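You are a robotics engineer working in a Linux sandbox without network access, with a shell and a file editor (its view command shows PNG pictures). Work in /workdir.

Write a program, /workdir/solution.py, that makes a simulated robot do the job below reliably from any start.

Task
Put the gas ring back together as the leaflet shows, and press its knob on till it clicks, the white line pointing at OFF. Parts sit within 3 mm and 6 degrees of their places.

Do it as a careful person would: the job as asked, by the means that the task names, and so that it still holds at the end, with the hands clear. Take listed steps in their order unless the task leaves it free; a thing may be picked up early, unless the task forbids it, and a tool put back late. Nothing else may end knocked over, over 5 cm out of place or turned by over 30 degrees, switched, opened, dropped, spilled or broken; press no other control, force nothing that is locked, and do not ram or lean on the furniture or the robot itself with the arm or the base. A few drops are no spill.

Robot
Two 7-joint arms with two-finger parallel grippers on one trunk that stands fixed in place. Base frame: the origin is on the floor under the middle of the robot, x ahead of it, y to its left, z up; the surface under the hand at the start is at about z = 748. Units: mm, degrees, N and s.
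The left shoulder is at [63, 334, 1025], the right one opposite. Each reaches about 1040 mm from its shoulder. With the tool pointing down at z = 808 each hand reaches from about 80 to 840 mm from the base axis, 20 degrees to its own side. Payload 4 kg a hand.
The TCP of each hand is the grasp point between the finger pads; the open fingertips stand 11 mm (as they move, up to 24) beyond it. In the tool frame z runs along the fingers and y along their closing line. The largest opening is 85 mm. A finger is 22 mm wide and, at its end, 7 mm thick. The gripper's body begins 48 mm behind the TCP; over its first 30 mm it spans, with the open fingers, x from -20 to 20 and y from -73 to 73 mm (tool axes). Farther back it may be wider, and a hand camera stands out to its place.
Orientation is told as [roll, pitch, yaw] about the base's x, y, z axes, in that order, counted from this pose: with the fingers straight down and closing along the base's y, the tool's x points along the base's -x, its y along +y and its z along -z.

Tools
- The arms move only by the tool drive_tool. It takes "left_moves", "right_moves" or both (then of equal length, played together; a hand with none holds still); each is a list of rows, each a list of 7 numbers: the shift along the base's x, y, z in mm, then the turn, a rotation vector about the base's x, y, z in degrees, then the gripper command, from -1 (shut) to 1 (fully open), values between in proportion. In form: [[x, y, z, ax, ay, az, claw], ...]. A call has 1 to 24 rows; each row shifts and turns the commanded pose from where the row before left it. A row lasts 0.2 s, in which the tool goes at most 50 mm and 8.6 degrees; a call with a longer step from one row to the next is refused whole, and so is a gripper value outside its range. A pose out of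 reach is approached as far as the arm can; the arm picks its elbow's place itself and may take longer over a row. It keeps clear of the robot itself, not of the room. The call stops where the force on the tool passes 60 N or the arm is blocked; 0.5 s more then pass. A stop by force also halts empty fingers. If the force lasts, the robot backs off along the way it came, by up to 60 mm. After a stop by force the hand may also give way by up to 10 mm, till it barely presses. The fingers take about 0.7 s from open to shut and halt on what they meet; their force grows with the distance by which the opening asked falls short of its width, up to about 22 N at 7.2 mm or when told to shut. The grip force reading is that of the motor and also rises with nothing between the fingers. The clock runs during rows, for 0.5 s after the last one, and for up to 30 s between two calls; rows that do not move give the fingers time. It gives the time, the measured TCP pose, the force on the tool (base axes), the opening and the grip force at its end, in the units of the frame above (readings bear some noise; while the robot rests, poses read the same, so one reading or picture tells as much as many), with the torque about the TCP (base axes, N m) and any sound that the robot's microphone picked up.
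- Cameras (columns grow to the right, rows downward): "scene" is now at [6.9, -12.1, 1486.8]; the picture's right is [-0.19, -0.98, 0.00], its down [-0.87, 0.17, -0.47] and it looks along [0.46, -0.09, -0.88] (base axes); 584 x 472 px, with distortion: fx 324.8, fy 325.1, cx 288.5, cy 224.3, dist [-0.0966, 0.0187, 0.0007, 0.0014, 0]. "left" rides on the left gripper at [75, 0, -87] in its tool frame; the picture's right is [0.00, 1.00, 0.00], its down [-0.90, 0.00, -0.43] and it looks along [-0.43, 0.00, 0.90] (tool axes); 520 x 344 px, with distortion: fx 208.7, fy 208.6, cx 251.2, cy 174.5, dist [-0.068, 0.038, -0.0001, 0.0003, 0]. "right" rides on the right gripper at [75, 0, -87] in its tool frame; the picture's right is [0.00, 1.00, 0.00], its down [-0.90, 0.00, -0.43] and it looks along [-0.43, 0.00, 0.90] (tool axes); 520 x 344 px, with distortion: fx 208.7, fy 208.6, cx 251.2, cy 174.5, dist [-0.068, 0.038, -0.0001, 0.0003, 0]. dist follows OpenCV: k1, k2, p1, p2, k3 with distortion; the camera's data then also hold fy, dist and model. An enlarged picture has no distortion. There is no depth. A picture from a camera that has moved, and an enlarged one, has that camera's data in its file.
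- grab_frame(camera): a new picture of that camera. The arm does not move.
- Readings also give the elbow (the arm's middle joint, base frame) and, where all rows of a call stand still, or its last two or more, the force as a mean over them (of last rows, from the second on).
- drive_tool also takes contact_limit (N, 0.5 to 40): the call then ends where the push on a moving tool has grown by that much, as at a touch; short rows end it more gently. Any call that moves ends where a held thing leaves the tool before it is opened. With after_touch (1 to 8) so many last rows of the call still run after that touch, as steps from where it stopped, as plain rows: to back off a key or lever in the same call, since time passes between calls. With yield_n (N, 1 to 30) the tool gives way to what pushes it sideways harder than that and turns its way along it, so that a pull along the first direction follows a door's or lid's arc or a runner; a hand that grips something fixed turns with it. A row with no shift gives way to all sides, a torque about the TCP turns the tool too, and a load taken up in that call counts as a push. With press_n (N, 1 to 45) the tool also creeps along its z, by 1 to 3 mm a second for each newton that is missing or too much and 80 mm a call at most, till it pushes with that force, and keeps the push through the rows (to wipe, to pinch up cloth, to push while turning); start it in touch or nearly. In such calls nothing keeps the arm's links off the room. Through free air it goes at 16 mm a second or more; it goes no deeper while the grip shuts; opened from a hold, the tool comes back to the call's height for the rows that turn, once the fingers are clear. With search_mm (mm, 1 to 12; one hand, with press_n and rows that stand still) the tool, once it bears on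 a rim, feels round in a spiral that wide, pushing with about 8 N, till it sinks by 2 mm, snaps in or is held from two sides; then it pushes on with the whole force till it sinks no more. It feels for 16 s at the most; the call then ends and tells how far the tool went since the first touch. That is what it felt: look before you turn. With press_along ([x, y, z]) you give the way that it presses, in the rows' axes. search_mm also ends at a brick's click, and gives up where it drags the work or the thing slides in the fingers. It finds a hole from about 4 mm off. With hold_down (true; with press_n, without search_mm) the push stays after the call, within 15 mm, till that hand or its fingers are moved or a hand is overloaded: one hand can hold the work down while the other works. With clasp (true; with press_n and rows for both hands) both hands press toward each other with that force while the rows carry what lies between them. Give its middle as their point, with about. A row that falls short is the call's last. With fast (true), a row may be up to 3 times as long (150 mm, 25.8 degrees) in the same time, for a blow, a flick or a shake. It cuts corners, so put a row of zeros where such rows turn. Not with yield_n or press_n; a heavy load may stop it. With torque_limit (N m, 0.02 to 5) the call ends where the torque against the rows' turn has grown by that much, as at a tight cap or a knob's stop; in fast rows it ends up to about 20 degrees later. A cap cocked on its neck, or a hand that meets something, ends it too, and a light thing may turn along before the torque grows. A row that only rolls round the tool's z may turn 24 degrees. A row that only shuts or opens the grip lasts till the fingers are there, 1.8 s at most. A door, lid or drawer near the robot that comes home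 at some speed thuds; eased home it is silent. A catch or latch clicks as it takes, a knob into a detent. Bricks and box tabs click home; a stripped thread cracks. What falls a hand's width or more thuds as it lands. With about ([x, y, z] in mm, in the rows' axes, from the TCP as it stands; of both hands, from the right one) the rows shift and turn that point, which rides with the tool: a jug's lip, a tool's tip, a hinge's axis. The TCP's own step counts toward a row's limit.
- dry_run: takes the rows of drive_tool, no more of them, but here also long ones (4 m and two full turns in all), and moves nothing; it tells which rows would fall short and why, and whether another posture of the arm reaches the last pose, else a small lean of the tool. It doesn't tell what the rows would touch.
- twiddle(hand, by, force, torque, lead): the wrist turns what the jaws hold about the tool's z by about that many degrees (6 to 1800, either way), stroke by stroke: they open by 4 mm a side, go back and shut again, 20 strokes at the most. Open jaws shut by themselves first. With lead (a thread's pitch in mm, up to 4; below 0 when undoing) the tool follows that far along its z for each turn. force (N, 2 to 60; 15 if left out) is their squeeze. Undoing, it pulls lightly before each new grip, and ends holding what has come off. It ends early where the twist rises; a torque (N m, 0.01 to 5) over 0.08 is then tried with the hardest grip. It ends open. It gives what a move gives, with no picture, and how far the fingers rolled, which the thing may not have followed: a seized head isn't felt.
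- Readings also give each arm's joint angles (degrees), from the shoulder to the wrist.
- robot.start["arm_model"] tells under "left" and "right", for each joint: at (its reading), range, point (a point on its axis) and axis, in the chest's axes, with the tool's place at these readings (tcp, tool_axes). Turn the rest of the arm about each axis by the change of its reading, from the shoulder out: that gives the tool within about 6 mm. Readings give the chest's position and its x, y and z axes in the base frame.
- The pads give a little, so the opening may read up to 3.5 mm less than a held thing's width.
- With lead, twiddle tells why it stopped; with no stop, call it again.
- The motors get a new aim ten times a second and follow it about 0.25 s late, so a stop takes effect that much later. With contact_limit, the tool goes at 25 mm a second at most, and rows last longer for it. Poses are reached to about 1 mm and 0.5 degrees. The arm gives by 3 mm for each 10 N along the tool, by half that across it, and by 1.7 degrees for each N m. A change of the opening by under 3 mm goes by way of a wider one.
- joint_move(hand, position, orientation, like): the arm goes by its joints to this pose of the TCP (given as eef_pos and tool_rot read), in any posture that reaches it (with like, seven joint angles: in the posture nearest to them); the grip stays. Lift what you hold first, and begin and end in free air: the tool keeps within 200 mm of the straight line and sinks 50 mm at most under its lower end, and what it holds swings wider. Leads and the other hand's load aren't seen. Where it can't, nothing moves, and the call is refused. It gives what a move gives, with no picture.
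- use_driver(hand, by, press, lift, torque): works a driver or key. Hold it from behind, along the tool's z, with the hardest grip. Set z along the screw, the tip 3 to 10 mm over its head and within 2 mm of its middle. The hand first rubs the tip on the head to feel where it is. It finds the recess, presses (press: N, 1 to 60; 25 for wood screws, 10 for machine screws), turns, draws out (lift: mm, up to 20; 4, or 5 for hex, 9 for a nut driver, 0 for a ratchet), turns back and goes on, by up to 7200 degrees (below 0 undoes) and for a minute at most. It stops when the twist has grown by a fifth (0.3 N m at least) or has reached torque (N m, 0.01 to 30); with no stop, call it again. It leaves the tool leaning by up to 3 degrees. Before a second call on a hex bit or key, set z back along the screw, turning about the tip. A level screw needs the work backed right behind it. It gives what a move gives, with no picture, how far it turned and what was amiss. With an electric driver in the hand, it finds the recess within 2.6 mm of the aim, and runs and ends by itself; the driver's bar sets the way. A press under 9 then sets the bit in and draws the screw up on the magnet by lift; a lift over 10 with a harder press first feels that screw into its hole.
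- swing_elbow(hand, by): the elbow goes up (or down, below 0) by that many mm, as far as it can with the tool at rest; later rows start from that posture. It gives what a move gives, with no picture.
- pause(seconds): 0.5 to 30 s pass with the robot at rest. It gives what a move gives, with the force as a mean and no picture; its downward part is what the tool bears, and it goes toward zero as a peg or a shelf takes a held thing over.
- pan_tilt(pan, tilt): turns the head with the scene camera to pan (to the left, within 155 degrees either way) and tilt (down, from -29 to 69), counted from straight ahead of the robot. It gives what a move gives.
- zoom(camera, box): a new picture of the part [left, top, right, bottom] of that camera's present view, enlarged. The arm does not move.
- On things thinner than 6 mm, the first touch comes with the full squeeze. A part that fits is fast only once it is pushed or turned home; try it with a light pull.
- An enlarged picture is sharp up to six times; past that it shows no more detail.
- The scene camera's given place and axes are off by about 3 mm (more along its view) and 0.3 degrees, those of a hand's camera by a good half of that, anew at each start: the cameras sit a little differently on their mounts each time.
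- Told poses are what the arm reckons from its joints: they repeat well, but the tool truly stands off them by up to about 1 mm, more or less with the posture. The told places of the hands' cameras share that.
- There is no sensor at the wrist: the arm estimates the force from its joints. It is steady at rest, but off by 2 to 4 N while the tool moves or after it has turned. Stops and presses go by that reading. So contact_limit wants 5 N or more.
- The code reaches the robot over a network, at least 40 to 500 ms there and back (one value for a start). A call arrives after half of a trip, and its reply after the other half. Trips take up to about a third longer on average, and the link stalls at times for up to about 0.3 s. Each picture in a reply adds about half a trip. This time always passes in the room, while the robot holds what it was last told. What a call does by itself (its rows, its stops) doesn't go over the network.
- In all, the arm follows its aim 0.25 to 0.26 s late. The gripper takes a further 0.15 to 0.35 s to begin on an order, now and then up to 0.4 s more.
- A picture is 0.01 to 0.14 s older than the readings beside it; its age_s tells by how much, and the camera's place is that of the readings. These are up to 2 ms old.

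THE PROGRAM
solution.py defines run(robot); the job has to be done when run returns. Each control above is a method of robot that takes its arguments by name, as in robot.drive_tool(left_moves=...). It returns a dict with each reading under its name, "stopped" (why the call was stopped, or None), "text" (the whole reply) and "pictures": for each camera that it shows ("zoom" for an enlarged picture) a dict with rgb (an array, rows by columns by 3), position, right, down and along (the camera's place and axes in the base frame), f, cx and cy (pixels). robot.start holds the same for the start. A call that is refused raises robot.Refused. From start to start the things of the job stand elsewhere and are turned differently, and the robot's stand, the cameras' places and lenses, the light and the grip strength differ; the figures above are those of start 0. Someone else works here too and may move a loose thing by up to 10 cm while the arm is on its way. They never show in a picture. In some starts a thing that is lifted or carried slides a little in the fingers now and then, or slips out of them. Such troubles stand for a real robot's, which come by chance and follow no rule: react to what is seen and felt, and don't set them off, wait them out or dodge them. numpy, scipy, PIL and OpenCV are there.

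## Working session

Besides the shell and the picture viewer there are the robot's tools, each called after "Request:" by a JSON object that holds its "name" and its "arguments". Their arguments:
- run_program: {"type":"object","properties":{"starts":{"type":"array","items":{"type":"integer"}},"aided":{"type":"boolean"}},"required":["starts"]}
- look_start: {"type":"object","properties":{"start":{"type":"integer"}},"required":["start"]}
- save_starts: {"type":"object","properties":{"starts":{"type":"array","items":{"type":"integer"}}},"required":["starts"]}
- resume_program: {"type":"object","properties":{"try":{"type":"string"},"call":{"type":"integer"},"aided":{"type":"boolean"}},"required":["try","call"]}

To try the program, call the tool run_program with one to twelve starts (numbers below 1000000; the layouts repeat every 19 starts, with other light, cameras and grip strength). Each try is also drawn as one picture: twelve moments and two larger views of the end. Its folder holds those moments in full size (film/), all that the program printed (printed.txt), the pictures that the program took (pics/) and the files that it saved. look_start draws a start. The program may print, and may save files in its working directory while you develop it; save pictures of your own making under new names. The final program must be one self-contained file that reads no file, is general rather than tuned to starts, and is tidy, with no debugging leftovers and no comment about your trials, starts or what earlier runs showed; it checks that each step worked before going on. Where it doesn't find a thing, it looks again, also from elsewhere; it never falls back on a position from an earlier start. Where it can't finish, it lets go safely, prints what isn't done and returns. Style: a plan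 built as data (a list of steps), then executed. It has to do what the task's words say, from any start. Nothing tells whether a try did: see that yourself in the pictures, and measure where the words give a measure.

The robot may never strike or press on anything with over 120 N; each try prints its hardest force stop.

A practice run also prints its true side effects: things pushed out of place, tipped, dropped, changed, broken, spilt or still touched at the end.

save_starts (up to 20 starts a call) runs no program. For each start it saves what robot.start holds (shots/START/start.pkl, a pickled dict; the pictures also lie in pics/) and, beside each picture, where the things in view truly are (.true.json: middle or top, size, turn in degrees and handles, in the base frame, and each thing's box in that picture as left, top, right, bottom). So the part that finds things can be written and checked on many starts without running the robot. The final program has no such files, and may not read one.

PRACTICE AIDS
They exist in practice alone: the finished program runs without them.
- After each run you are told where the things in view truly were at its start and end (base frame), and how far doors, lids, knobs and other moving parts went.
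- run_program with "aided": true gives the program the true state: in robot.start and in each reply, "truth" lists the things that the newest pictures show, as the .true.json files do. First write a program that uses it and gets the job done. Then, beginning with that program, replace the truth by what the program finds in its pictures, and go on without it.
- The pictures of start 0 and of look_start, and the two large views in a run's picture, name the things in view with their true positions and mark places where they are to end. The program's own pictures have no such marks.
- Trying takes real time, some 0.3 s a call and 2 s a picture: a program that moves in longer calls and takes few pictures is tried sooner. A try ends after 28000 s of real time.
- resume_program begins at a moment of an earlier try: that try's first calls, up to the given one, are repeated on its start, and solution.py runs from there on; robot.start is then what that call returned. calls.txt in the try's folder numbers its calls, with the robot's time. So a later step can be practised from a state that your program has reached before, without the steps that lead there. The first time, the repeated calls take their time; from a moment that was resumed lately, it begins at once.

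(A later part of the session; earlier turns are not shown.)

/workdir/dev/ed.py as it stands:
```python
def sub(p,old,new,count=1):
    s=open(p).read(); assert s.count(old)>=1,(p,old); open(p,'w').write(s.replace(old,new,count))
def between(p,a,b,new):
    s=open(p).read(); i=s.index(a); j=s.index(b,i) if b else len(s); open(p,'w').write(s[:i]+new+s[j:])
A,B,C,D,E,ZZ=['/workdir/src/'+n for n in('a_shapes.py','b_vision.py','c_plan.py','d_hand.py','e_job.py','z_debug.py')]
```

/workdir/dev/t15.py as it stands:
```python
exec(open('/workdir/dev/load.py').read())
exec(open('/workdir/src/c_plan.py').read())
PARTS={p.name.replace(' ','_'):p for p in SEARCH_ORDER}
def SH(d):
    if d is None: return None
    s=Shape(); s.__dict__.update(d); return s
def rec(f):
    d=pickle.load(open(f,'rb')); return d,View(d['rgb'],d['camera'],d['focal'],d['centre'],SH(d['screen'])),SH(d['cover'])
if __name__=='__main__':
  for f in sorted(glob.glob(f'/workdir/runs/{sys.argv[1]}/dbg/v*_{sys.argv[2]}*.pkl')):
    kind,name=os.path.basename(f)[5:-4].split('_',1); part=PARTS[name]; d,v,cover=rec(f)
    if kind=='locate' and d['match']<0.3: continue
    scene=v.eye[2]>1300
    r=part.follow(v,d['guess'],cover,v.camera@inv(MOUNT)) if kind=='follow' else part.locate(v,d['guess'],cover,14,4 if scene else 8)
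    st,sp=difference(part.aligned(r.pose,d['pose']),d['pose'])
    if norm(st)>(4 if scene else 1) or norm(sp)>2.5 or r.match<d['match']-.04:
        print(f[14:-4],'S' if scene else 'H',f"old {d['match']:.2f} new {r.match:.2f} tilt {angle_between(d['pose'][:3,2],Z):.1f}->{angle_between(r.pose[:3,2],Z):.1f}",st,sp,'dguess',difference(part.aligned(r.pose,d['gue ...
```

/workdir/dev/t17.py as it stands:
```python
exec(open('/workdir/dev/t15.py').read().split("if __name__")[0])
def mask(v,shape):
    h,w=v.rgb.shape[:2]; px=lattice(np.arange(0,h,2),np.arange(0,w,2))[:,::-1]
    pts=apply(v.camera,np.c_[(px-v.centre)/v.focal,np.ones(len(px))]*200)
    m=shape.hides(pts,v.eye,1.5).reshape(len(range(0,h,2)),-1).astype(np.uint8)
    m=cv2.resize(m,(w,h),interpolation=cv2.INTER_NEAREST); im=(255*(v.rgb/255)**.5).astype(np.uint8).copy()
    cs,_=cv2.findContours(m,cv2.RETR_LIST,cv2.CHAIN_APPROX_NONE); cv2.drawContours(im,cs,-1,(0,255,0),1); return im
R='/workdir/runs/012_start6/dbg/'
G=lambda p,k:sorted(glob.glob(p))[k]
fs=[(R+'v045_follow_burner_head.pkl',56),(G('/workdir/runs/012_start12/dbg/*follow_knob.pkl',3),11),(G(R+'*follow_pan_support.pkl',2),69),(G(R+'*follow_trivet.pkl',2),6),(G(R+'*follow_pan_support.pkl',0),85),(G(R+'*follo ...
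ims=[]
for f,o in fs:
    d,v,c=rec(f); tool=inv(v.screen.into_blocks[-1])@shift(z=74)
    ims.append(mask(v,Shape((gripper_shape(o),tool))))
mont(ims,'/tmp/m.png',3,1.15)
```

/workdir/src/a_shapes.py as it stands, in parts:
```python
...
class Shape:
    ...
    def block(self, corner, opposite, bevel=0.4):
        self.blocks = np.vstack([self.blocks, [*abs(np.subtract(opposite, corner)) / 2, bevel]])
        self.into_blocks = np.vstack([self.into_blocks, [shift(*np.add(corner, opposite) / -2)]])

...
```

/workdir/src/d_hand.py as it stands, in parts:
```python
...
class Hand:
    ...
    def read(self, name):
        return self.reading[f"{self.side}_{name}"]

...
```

View /tmp/m.png

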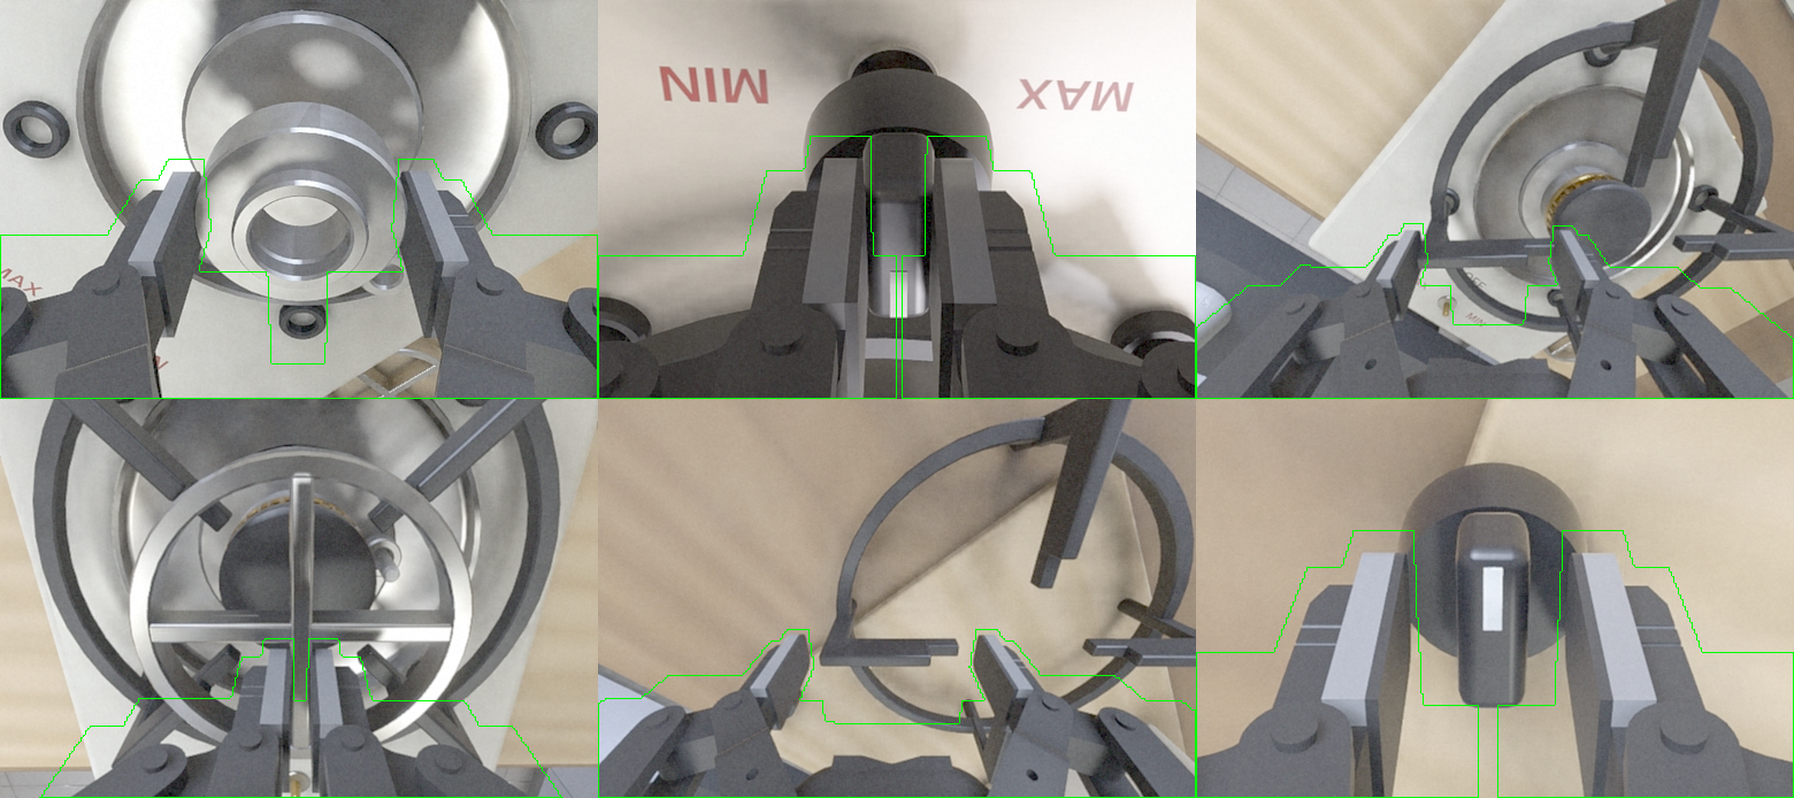

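```bash
cd /workdir && python - <<'EOF'
exec(open('/workdir/dev/ed.py').read())
between(A,"        shape.block((-11, sign * inner, tip - 38)","    return shape\n\n\n@lru_cache(None)\ndef gripper_points",'''        shape.block((-11, sign * inner, tip - 38), (11, sign * (inner + 7.6), tip), bevel=0.8)
        shape.block((-8, sign * (inner + 1), tip - 45), (8, sign * (inner + 14), tip - 6))
        shape.block((-14, sign * (inner + 2), -70), (14, sign * (inner + 24), tip - 40))
        shape.block((-20, sign * (0.7 * inner + 2), -90), (20, sign * (inner + 36), tip - 60))
    shape.block((-20, -40, -100), (20, 40, -57))
''')
EOF
python dev/t17.py
```

```text
(no output)
```

View /tmp/m.png

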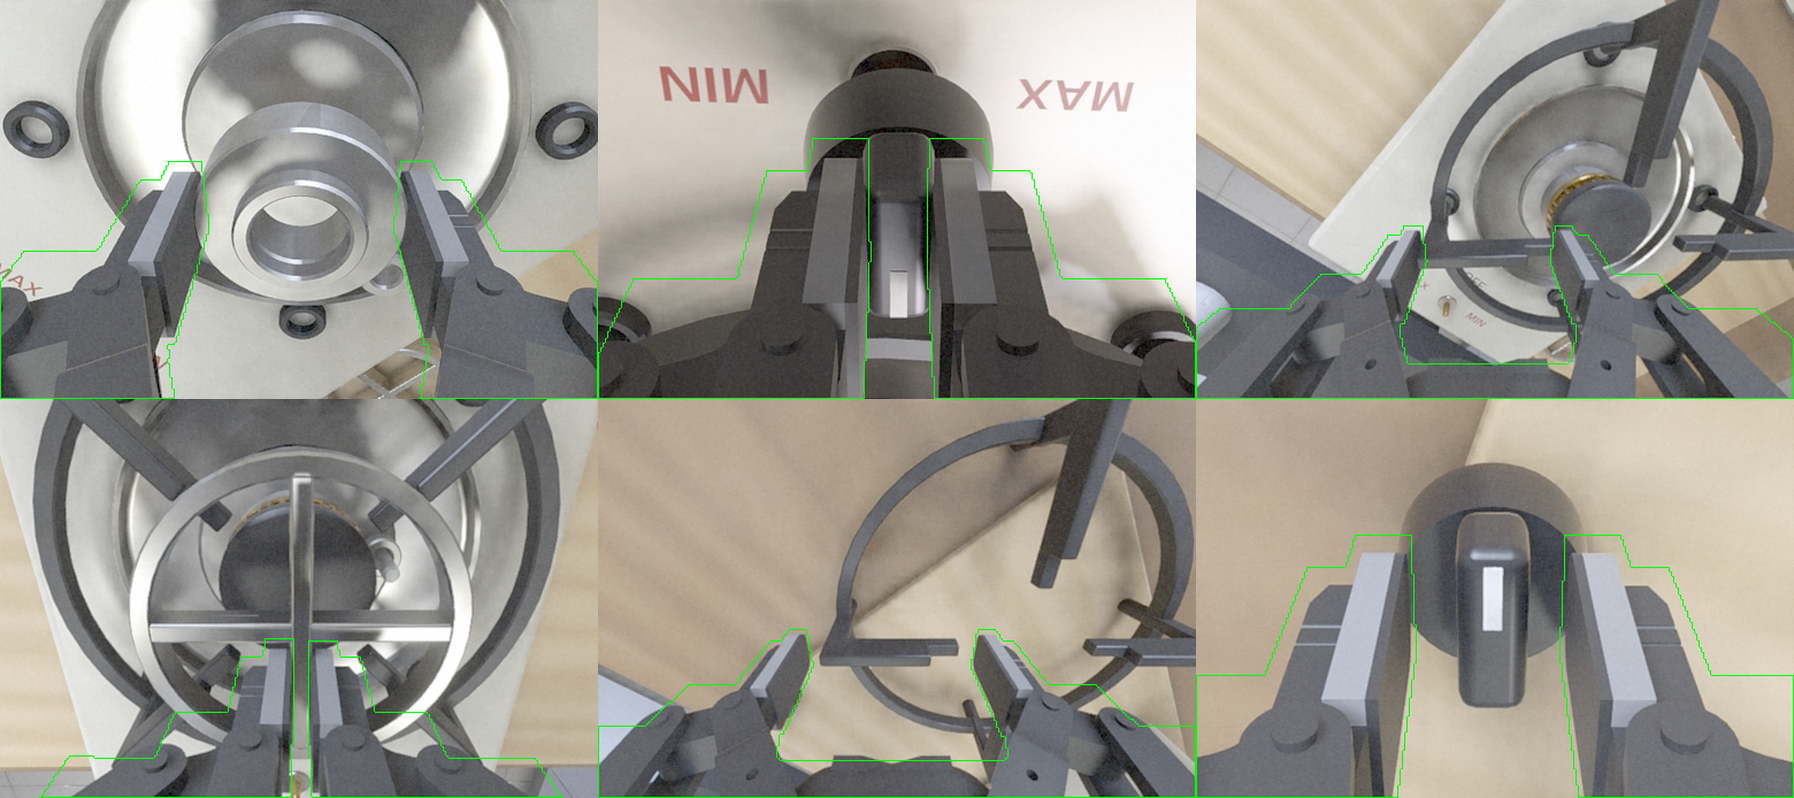

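```bash
cd /workdir && ls && wc -l src/*.py && cat build.sh && cat src/a_shapes.py
```

```text
__pycache__
build.sh
ctx.sh
dev
lg.sh
mont.py
pics
runs
shots
solution.py
src
start0
xlib.py
  444 src/a_shapes.py
  216 src/b_vision.py
  155 src/c_plan.py
  193 src/d_hand.py
  502 src/e_job.py
   73 src/z_debug.py
 1583 total
#!/bin/bash
cd /workdir
if [ "$1" = final ]; then cat src/[a-e]_*.py > solution.py; else cat src/[a-e]_*.py src/z_debug.py $2 > solution.py; fi
python -m py_compile solution.py && wc -l solution.py
"""Put the gas ring together as its leaflet shows and press the knob on.

Every thing has a small model made of edges and solids. The edges are fitted to enlarged
pictures to measure a pose; the solids tell what is hidden and what a hand would hit.
PLAN lists the leaflet's steps. Each step finds its part, grips it, measures how it lies in
the fingers, lowers it onto its seat and looks whether it sits there.
Units are mm, degrees and N; poses are 4 x 4 matrices in the robot's base frame.
"""
import re
from dataclasses import dataclass, replace
from functools import lru_cache
from itertools import product

import cv2
import numpy as np
from numpy.linalg import inv, norm
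from scipy.spatial.transform import Rotation

TABLE_Z = 748.0
X, Y, Z = np.eye(3)


# ---------------------------------------------------------------------------------- poses

def shift(x=0.0, y=0.0, z=0.0):
    pose = np.eye(4)
    pose[:3, 3] = x, y, z
    return pose


def turn(vector):
    """The rotation by a rotation vector in degrees."""
    pose = np.eye(4)
    pose[:3, :3] = cv2.Rodrigues(np.radians(np.asarray(vector, float)))[0]
    return pose


def apply(pose, points):
    return np.asarray(points) @ pose[:3, :3].T + pose[:3, 3]


def nudged(pose, step=(0, 0, 0), spin=(0, 0, 0)):
    """The pose shifted along, and turned in place about, the base's axes."""
    result = turn(spin) @ pose
    result[:3, 3] = pose[:3, 3] + step
    return result


def difference(goal, pose):
    """The shift and the rotation vector that take pose to goal."""
    spin = Rotation.from_matrix(goal[:3, :3] @ pose[:3, :3].T).as_rotvec(degrees=True)
    return goal[:3, 3] - pose[:3, 3], spin


def angle_between(a, b):
    return np.degrees(np.arccos(np.clip(a @ b / (norm(a) * norm(b)), -1, 1)))


def turn_between(a, b):
    """The shortest rotation vector that takes direction a to direction b."""
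    axis = np.cross(a, b)
    return axis / (norm(axis) + 1e-12) * angle_between(a, b)


def heading(pose):
    """The turn about the vertical that is left when the tilt is taken out."""
    return np.degrees(np.arctan2(pose[1, 0] - pose[0, 1], pose[0, 0] + pose[1, 1]))


def wrapped(angle, period=360.0):
    return (angle + period / 2) % period - period / 2


def compass(count):
    """Level unit vectors, evenly spread."""
    angle = np.arange(count) * 2 * np.pi / count
    return np.c_[np.cos(angle), np.sin(angle), np.zeros(count)]


def lattice(*axes):
    return np.stack(np.meshgrid(*axes, indexing="ij"), -1).reshape(-1, len(axes))


def centred(reach, step):
    count = int(round(reach / step))
    return np.arange(-count, count + 1) * float(step)


# --------------------------------------------------------------------------------- shapes

class Shape:
    """Edges to look for in pictures, and solids (tubes and blocks) that fill space."""

    def __init__(self, *members):
        """Members are (shape, pose) pairs that make up this shape."""
        self.edges = np.empty((0, 11))           # point, tangent, outward, rounding, weight
        self.tubes = np.empty((0, 4))            # inner radius, outer radius, half height, bevel
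        self.blocks = np.empty((0, 4))           # three half sizes, bevel
        self.into_tubes = np.empty((0, 4, 4))
        self.into_blocks = np.empty((0, 4, 4))
        for shape, pose in members:
            edges = shape.edges.copy()
            edges[:, :9] = (edges[:, :9].reshape(-1, 3) @ pose[:3, :3].T).reshape(-1, 9)
            edges[:, :3] += pose[:3, 3]
            self.edges = np.vstack([self.edges, edges])
            self.tubes = np.vstack([self.tubes, shape.tubes])
            self.blocks = np.vstack([self.blocks, shape.blocks])
            self.into_tubes = np.vstack([self.into_tubes, shape.into_tubes @ inv(pose)])
            self.into_blocks = np.vstack([self.into_blocks, shape.into_blocks @ inv(pose)])

    def _add_edge(self, points, tangents, outward, rounding, weight):
        rows = np.empty((len(points), 11))
        rows[:, :3], rows[:, 3:6], rows[:, 6:9] = points, tangents, outward
        rows[:, 9], rows[:, 10] = rounding, weight
        self.edges = np.vstack([self.edges, rows])

    def circles(self, profile, at=(0, 0), count=48, weight=1.0):
        """Level circles through the (radius, height) corners of a turned profile."""
        ring = compass(count)
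        for radius, height in profile:
            self._add_edge(ring * radius + [*at, height], np.cross(Z, ring), 0, 0, weight)

    def line(self, start, end, count, rounding=0.0, outward=(0, 0, 0), weight=1.0):
        """A straight edge; with rounding, the axis of a rod or of a rounded corner."""
        start, along = np.asarray(start, float), np.subtract(end, start)
        points = start + (np.arange(count)[:, None] + 0.5) / count * along
        outward = np.divide(outward, max(norm(outward), 1e-9))
        self._add_edge(points, along / norm(along), outward, rounding, weight)

    def polygon(self, corners, count, weight=1.0):
        for start, end in zip(corners, np.roll(corners, -1, axis=0)):
            self.line(start, end, count, weight=weight)

    def tube(self, inner, outer, low, high, at=(0, 0), bevel=0.5):
        self.tubes = np.vstack([self.tubes, [inner or -outer, outer, (high - low) / 2, bevel]])
        self.into_tubes = np.vstack([self.into_tubes, [inv(shift(*at, (low + high) / 2))]])

    def block(self, corner, opposite, bevel=0.4):
        self.blocks = np.vstack([self.blocks, [*abs(np.subtract(opposite, corner)) / 2, bevel]])
        self.into_blocks = np.vstack([self.into_blocks, [shift(*np.add(corner, opposite) / -2)]])

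    def rounded_block(self, low, high, rounding, counts, weight=1.0):
        """A block with the outlines of its rounded upper and upright corners."""
        self.block(low, high, bevel=0.35 * rounding)
        (x0, y0, z0), (x1, y1, z1) = np.add(low, rounding), np.subtract(high, rounding)
        for y, side in ((y0, -Y), (y1, Y)):
            self.line((x0, y, z1), (x1, y, z1), counts[0], rounding, side + Z, weight)
        for x, end in ((x0, -X), (x1, X)):
            self.line((x, y0, z1), (x, y1, z1), counts[1], rounding, end + Z, weight)
            for y, side in ((y0, -Y), (y1, Y)):
                self.line((x, y, z0), (x, y, z1), counts[2], rounding, side + end, weight)

    @staticmethod
    def _local(frames, points):
        """Coordinates as [axis, solid, point] in each solid's own frame."""
        return (frames[:, :3, :3] @ np.transpose(points) + frames[:, :3, 3:]).transpose(1, 0, 2)

    def hides(self, points, eye, grow=0.0):
        """Which points have a solid between them and the eye."""
        def span(start, ray, half):
            ray = np.where(abs(ray) < 1e-9, 1e-9, ray)
            first, second = (-half - start) / ray, (half - start) / ray
            return np.maximum(np.minimum(first, second), 0), np.minimum(np.maximum(first, second), 1)

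        start = self._local(self.into_tubes, points)
        ray = self._local(self.into_tubes, [eye]) - start
        inner, outer, half, bevel = self.tubes.T[..., None]
        enter, leave = span(start[2], ray[2], half - bevel + grow)
        nearest = -(start[0] * ray[0] + start[1] * ray[1]) / (ray[0] ** 2 + ray[1] ** 2 + 1e-9)
        first, middle, last = ((start[0] + t * ray[0]) ** 2 + (start[1] + t * ray[1]) ** 2
                               for t in (enter, np.clip(nearest, enter, leave), leave))
        in_tube = ((enter < leave) & (middle < (outer - bevel + grow) ** 2)
                   & (np.sqrt(np.maximum(first, last)) > inner + bevel - grow))
        start = self._local(self.into_blocks, points)
        ray = self._local(self.into_blocks, [eye]) - start
        enter, leave = span(start, ray, (self.blocks.T[:3] - self.blocks.T[3] + grow)[..., None])
        return in_tube.any(0) | (enter.max(0) < leave.min(0)).any(0)

    def distance(self, points):
        """How far each point is from the nearest solid (below zero inside one)."""
        def signed(excess):
            return np.sqrt((np.maximum(excess, 0) ** 2).sum(0)) + np.minimum(excess.max(0), 0)

        local = self._local(self.into_tubes, points)
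        inner, outer, half, _ = self.tubes.T[..., None]
        radius = np.hypot(local[0], local[1])
        tubes = signed(np.stack([np.maximum(inner - radius, radius - outer), abs(local[2]) - half]))
        blocks = signed(abs(self._local(self.into_blocks, points)) - self.blocks.T[:3, :, None])
        return np.vstack([tubes, blocks]).min(0, initial=1e3)

    def outline(self, pose, eye, stride=1):
        """The edge points that face the eye, with their tangents and weights, in the base frame."""
        eye = apply(inv(pose), eye)
        edges = self.edges[::stride]
        rods = edges[edges[:, 9] > 0]
        tangent, rounding = rods[:, 3:6], rods[:, 9:10]
        sight = eye - rods[:, :3]
        sight -= tangent * (sight * tangent).sum(1, keepdims=True)
        depth = np.maximum(norm(sight, axis=1, keepdims=True), rounding + 1e-6)
        rows = [edges[edges[:, 9] == 0]]
        for side in (-1, 1):
            normal = (sight * rounding + side * np.cross(tangent, sight)
                      * np.sqrt(depth ** 2 - rounding ** 2)) / depth ** 2
            grazed = rods.copy()
            grazed[:, :3] += rounding * normal
            rows.append(grazed[(normal * rods[:, 6:9]).sum(1) >= 0.7 * norm(rods[:, 6:9], axis=1)])
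        rows = np.vstack(rows)
        rows = rows[~self.hides(rows[:, :3], eye)]
        return apply(pose, rows[:, :3]), rows[:, 3:6] @ pose[:3, :3].T, rows[:, 10]


def fourfold(shape, start=0.0):
    return Shape(*[(shape, turn(Z * (start + 90 * k))) for k in range(4)])


BODY_HEIGHT, BOARD_HEIGHT, BOARD_HALF = 61.0, 12.0, np.array([170.0, 380.0])
SHAFT = (-147.2, 0.0)


def case_shape(socket=98.1, socket_outer=11.0, socket_inner=6.3, socket_height=4.0,
               shaft_height=14.0, washer_height=1.5):
    """The origin is on the top under the burner; x runs from the knob's shaft to the burner."""
    rubber = Shape()
    rubber.circles([(socket_outer, 0), (socket_outer, socket_height - 0.6), (socket_inner, 0),
                    (socket_inner, socket_height - 0.3)], (socket, 0), 20)
    rubber.tube(socket_inner, socket_outer, 0, socket_height, (socket, 0))
    shape = fourfold(rubber, 45)
    shape.rounded_block((-180, -125, -BODY_HEIGHT), (110, 125, 0), 6, (24, 20, 2), 0.5)
    shape.circles([(9, 0), (9, washer_height)], SHAFT, 24)
    shape.tube(0, 9, -1, washer_height, SHAFT, 0.2)
    shape.circles([(3, shaft_height - 1), (2, shaft_height)], SHAFT, 12)
    shape.line((*SHAFT, 2), (*SHAFT, shaft_height - 1), 8, 3.0)
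    shape.tube(0, 3, 0, shaft_height, SHAFT, 0.55)
    shape.polygon([(-124, 0, 0), (-117.7, 3.2, 0), (-117.7, -3.2, 0)], 4)
    shape.block((110, -85, -48), (127, -45, -20))
    return shape


def body_shape(plate=43.6, plate_top=41.6, plate_height=7.0, jet=12.0, jet_top=10.6,
               jet_height=22.0, nozzle=7.9, igniter_at=36.4, igniter=3.4):
    """The case with the burner's plate, jet and igniter."""
    shape = case_shape()
    shape.circles([(plate, 0)], weight=0.5)
    shape.circles([(plate, plate_height - 2), (plate_top, plate_height)])
    shape.tube(0, plate, -1, plate_height, bevel=1.1)
    shape.circles([(jet, plate_height), (jet, jet_height - 1.4), (jet_top, jet_height),
                   (nozzle, jet_height)], count=24)
    shape.line((0, 0, plate_height), (0, 0, jet_height - 1.4), 4, jet)
    shape.tube(0, jet, 0, jet_height, bevel=0.8)
    shape.line((0, -igniter_at, 9), (0, -igniter_at, 32), 8, igniter)
    shape.tube(0, igniter, 0, 35, (0, -igniter_at))
    return shape


def dish_shape(rim=78.0, rim_inner=75.7, height=13.4, wall_foot=75.4, wall_low=4.4, foot=78.0,
               foot_height=1.5, hole=44.6, hole_height=2.5):
    shape = Shape()
    shape.circles([(rim, height - 0.3), (rim_inner, height), (wall_foot, wall_low),
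                   (foot, foot_height)], count=72)
    shape.circles([(hole, hole_height)], count=72, weight=2.0)
    shape.tube(75.7, 78, 2, height, bevel=0.45)
    shape.tube(hole, 76, 0, 2.5, bevel=0.4)
    return shape


def head_shape(radius=28.0, shoulder=16.0, spigot=17.2, height=22.0, bore=12.6, chamfer=0.8,
               lug_at=36.4, lug=8.5, lug_height=8.0, lug_bore=4.45):
    """x points at the lug that goes over the igniter."""
    shape = Shape()
    shape.circles([(radius, chamfer), (radius, shoulder - chamfer), (radius - chamfer, shoulder),
                   (spigot, shoulder), (spigot, height - chamfer), (spigot - chamfer, height),
                   (bore + chamfer, height), (bore, height - chamfer)])
    shape.circles([(bore, chamfer)], count=24)
    shape.line((0, 0, 1), (0, 0, shoulder - 1), 5, radius)
    shape.tube(bore, radius, 0, shoulder)
    shape.tube(bore, spigot, 0, height)
    shape.circles([(lug, chamfer), (lug, lug_height - chamfer), (lug - chamfer, lug_height),
                   (lug_bore + chamfer, lug_height), (lug_bore, lug_height - chamfer)],
                  (lug_at, 0), 20)
    shape.line((lug_at, 0, 1), (lug_at, 0, lug_height - 1), 3, lug)
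    shape.tube(lug_bore, lug, 0, lug_height, (lug_at, 0))
    return shape


def crown_shape(radius=29.1, flange=5.0, shoulder=12.0, spigot=21.8, height=17.0, bore=18.0,
                chamfer=0.8):
    shape = Shape()
    shape.circles([(radius, chamfer), (spigot, height - chamfer), (spigot - chamfer, height),
                   (bore + chamfer, height), (bore, height - chamfer), (bore, chamfer)])
    shape.circles([(radius, flange - chamfer), (radius - chamfer, flange), (spigot, shoulder),
                   (bore, flange - chamfer), (bore, shoulder + chamfer)], weight=0.4)
    shape.circles([(radius - 0.4, shoulder)], weight=0.2)
    shape.tube(bore, radius, 0, shoulder, bevel=0.6)
    shape.tube(bore, spigot, 0, height, bevel=0.45)
    return shape


def cap_shape(radius=28.5, foot=28.4, side=9.0):
    shape = Shape()
    shape.circles([(foot, 0.4), (radius, side)], count=90)
    shape.line((0, 0, 1), (0, 0, side - 1), 4, radius)
    shape.tube(0, radius, 0, side, bevel=0.3)
    shape.tube(0, 20, 5, 11, bevel=0.8)
    return shape


def support_shape(outer=101.8, inner=94.3, ring_low=17.4, ring_high=26.6, half=3.1, tip=34.1,
                  step=49.7, under=47.0, ledge=54.0, top=62.0, leg=92.5, leg_outer=102.7,
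                  foot_at=98.1, foot=5.4):
    """x runs along one of the four arms."""
    arm = Shape()
    corners = [(leg_outer, ring_high + 2), (leg_outer, top), (step, top), (step, ledge),
               (tip, ledge), (tip, under), (leg, under), (leg, ring_high + 2)]
    for (x0, z0), (x1, z1), count in zip(corners, corners[1:], (8, 12, 3, 4, 3, 12, 6)):
        for y in (-half, half):
            arm.line((x0, y, z0), (x1, y, z1), count)
    for x, z in corners[1:6]:
        arm.line((x, -half, z), (x, half, z), 2)
    arm.block((tip, -half, under), (leg_outer, half, ledge))
    arm.block((step, -half, under), (leg_outer, half, top))
    arm.block((leg, -half, ring_low), (leg_outer, half, top))
    arm.line((foot_at, 0, 1), (foot_at, 0, ring_low), 6, foot)
    arm.circles([(foot - 0.2, 0.5)], (foot_at, 0), 12)
    arm.tube(0, foot, 0, ring_low, (foot_at, 0))
    shape = fourfold(arm)
    shape.circles([(r, z) for r in (inner, outer) for z in (ring_low, ring_high)], count=90)
    shape.tube(inner, outer, ring_low, ring_high)
    return shape


def trivet_shape(outer=48.0, inner=42.3, height=12.0, chamfer=0.8, half=2.4, spoke_low=1.0):
    """x runs along one of the four spokes."""
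    spoke = Shape()
    for y in (-half, half):
        spoke.line((4, y, height), (inner - 1, y, height), 12)
        spoke.line((4, y, spoke_low), (inner - 1, y, spoke_low), 12, weight=0.6)
    spoke.block((0, -half, spoke_low), (inner + 1, half, height))
    shape = fourfold(spoke)
    shape.circles([(outer, height - chamfer), (outer - chamfer, height),
                   (inner + chamfer / 2, height - chamfer / 2)], count=64)
    shape.circles([(outer, chamfer), (inner, chamfer)], count=64, weight=0.6)
    shape.tube(inner, outer, 0, height, bevel=0.45)
    return shape


def knob_shape(foot=17.0, neck=15.5, shoulder=14.0, length=14.9, half=5.4, height=28.2,
               rounding=3.0, mark_from=1.9, mark_to=12.6, mark_half=1.4):
    """x runs along the white line, toward the end that it points at."""
    shape = Shape()
    shape.circles([(foot, 0.1), (neck, shoulder)], count=60)
    for share in (0.2, 0.4, 0.6, 0.8):
        shape.line((0, 0, share * shoulder - 1), (0, 0, share * shoulder + 1), 1,
                   foot + share * (neck - foot))
    shape.tube(0, neck, 0, shoulder, bevel=0.2)
    shape.tube(0, (foot + neck) / 2, 0, shoulder / 2, bevel=0.1)
    shape.rounded_block((-length, -half, shoulder - 2), (length, half, height), rounding, (14, 4, 7))
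    for y in (-mark_half, mark_half):
        shape.line((mark_from, y, height), (mark_to, y, height), 8, weight=2.0)
    for x in (mark_from, mark_to):
        shape.line((x, -mark_half, height), (x, mark_half, height), 3, weight=2.0)
    return shape


def board_shape():
    """The origin is in the middle of its top; y runs along its length."""
    shape, (x, y) = Shape(), BOARD_HALF - 1
    shape.polygon([(-x, -y, 0), (x, -y, 0), (x, y, 0), (-x, y, 0)], 40)
    return shape


def leaflet_shape(lean=28.0, height=300.0):
    """The origin is in the middle of its lower edge; it leans back toward x."""
    sheet = Shape()
    sheet.polygon([(0, -210, 0), (0, 210, 0), (0, 210, height), (0, -210, height)], 30)
    sheet.block((0, -210, 0), (4, 210, height))
    shape = Shape((sheet, turn(Y * lean)))
    shape.block((100, -210, 0), (195, 210, 180), bevel=40)
    return shape


FULL_OPENING = 85.2


def fingertip(opening):
    """How far the fingertips stand beyond the TCP at this opening."""
    return 11.0 + 57.0 * (np.sqrt(1 - (opening / 114 - 0.08) ** 2) - 0.745)


def pad_shape(gap=42.6, rubber=1.55, thick=6.6, half=11.0, tip=11.1, length=37.5, rounding=4.9):
    """The outlines of the fully open finger pads, in the tool frame."""
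    pad = Shape()
    arc = [(np.sin(a), np.cos(a)) for a in np.radians([0, 30, 60, 90])]
    side = [(half - rounding + rounding * s, tip - rounding + rounding * c) for s, c in arc]
    side.append((half, tip - length))
    path = side[::-1] + [(-x, z) for x, z in side[:1]]
    for (x0, z0), (x1, z1), count in zip(path[1:], path[2:], (2, 2, 2, 10)):
        pad.line((x0, 0, z0), (x1, 0, z1), count)
    for (x0, z0), (x1, z1), count in zip(side, side[1:], (2, 2, 2, 20)):
        pad.line((-x0, 0, z0), (-x1, 0, z1), count)
    shape = Shape((pad, shift(y=gap)), (pad, shift(y=-gap)))
    for sign in (-1, 1):
        for depth in (rubber, thick):
            y = sign * (gap + depth)
            shape.line((half, y, tip - length), (half, y, tip - rounding), 16)
        shape.line((half, sign * (gap + rubber), tip - length), (half, y, tip - length), 6)
        shape.line((half - rounding, sign * gap, tip - rounding),
                   (half - rounding, y, tip - rounding), 10, rounding, X + Z)
    return shape


@lru_cache(None)
def gripper_shape(opening):
    """What the gripper hides from its own camera, in the tool frame."""
    shape, inner, tip = Shape(), opening / 2, fingertip(opening)
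    for sign in (-1, 1):
        shape.block((-11, sign * inner, tip - 38), (11, sign * (inner + 7.6), tip), bevel=0.8)
        shape.block((-8, sign * (inner + 1), tip - 45), (8, sign * (inner + 14), tip - 6))
        shape.block((-14, sign * (inner + 2), -70), (14, sign * (inner + 24), tip - 40))
        shape.block((-20, sign * (0.7 * inner + 2), -90), (20, sign * (inner + 36), tip - 60))
    shape.block((-20, -40, -100), (20, 40, -57))
    return shape


@lru_cache(None)
def gripper_points(opening):
    """Points on the gripper, its camera and the wrist, in the tool frame."""
    inner, tip = opening / 2, fingertip(opening)
    across = (-11, -5.5, 0, 5.5, 11)
    finger = [lattice((-7, 0, 7), (inner, inner + 4, inner + 7.5), [tip]),
              lattice(across, (inner, inner + 7.5), tip - np.array([4, 9, 15, 22, 30])),
              lattice((-8, 0, 8), [inner + 14], tip - np.array([7, 13, 20, 28, 36])),
              lattice((-14, 0, 14), [inner + 24], [tip - 40])]
    for share in np.linspace(0, 1, 6):
        outer = (1 - share) * (inner + 34) + share * (65 + opening / 11)
        finger.append(lattice((-14, 0, 14), [outer], [(1 - share) * (tip - 45) - share * 88]))
    finger = np.vstack(finger)
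    return np.vstack([finger, finger * (1, -1, 1),
                      lattice((-20, 0, 20), centred(30, 15), [-48]),
                      lattice((45, 60, 72, 84, 96), (-15, 0, 15), (-83, -105)),
                      lattice((-48, -35), (-17, 0, 17), [-80]),
                      lattice((60, 82), centred(45, 22.5), (-130, -155)),
                      *[compass(12) * 48 + (0, 0, z) for z in (-95, -140, -190, -240)]])
```

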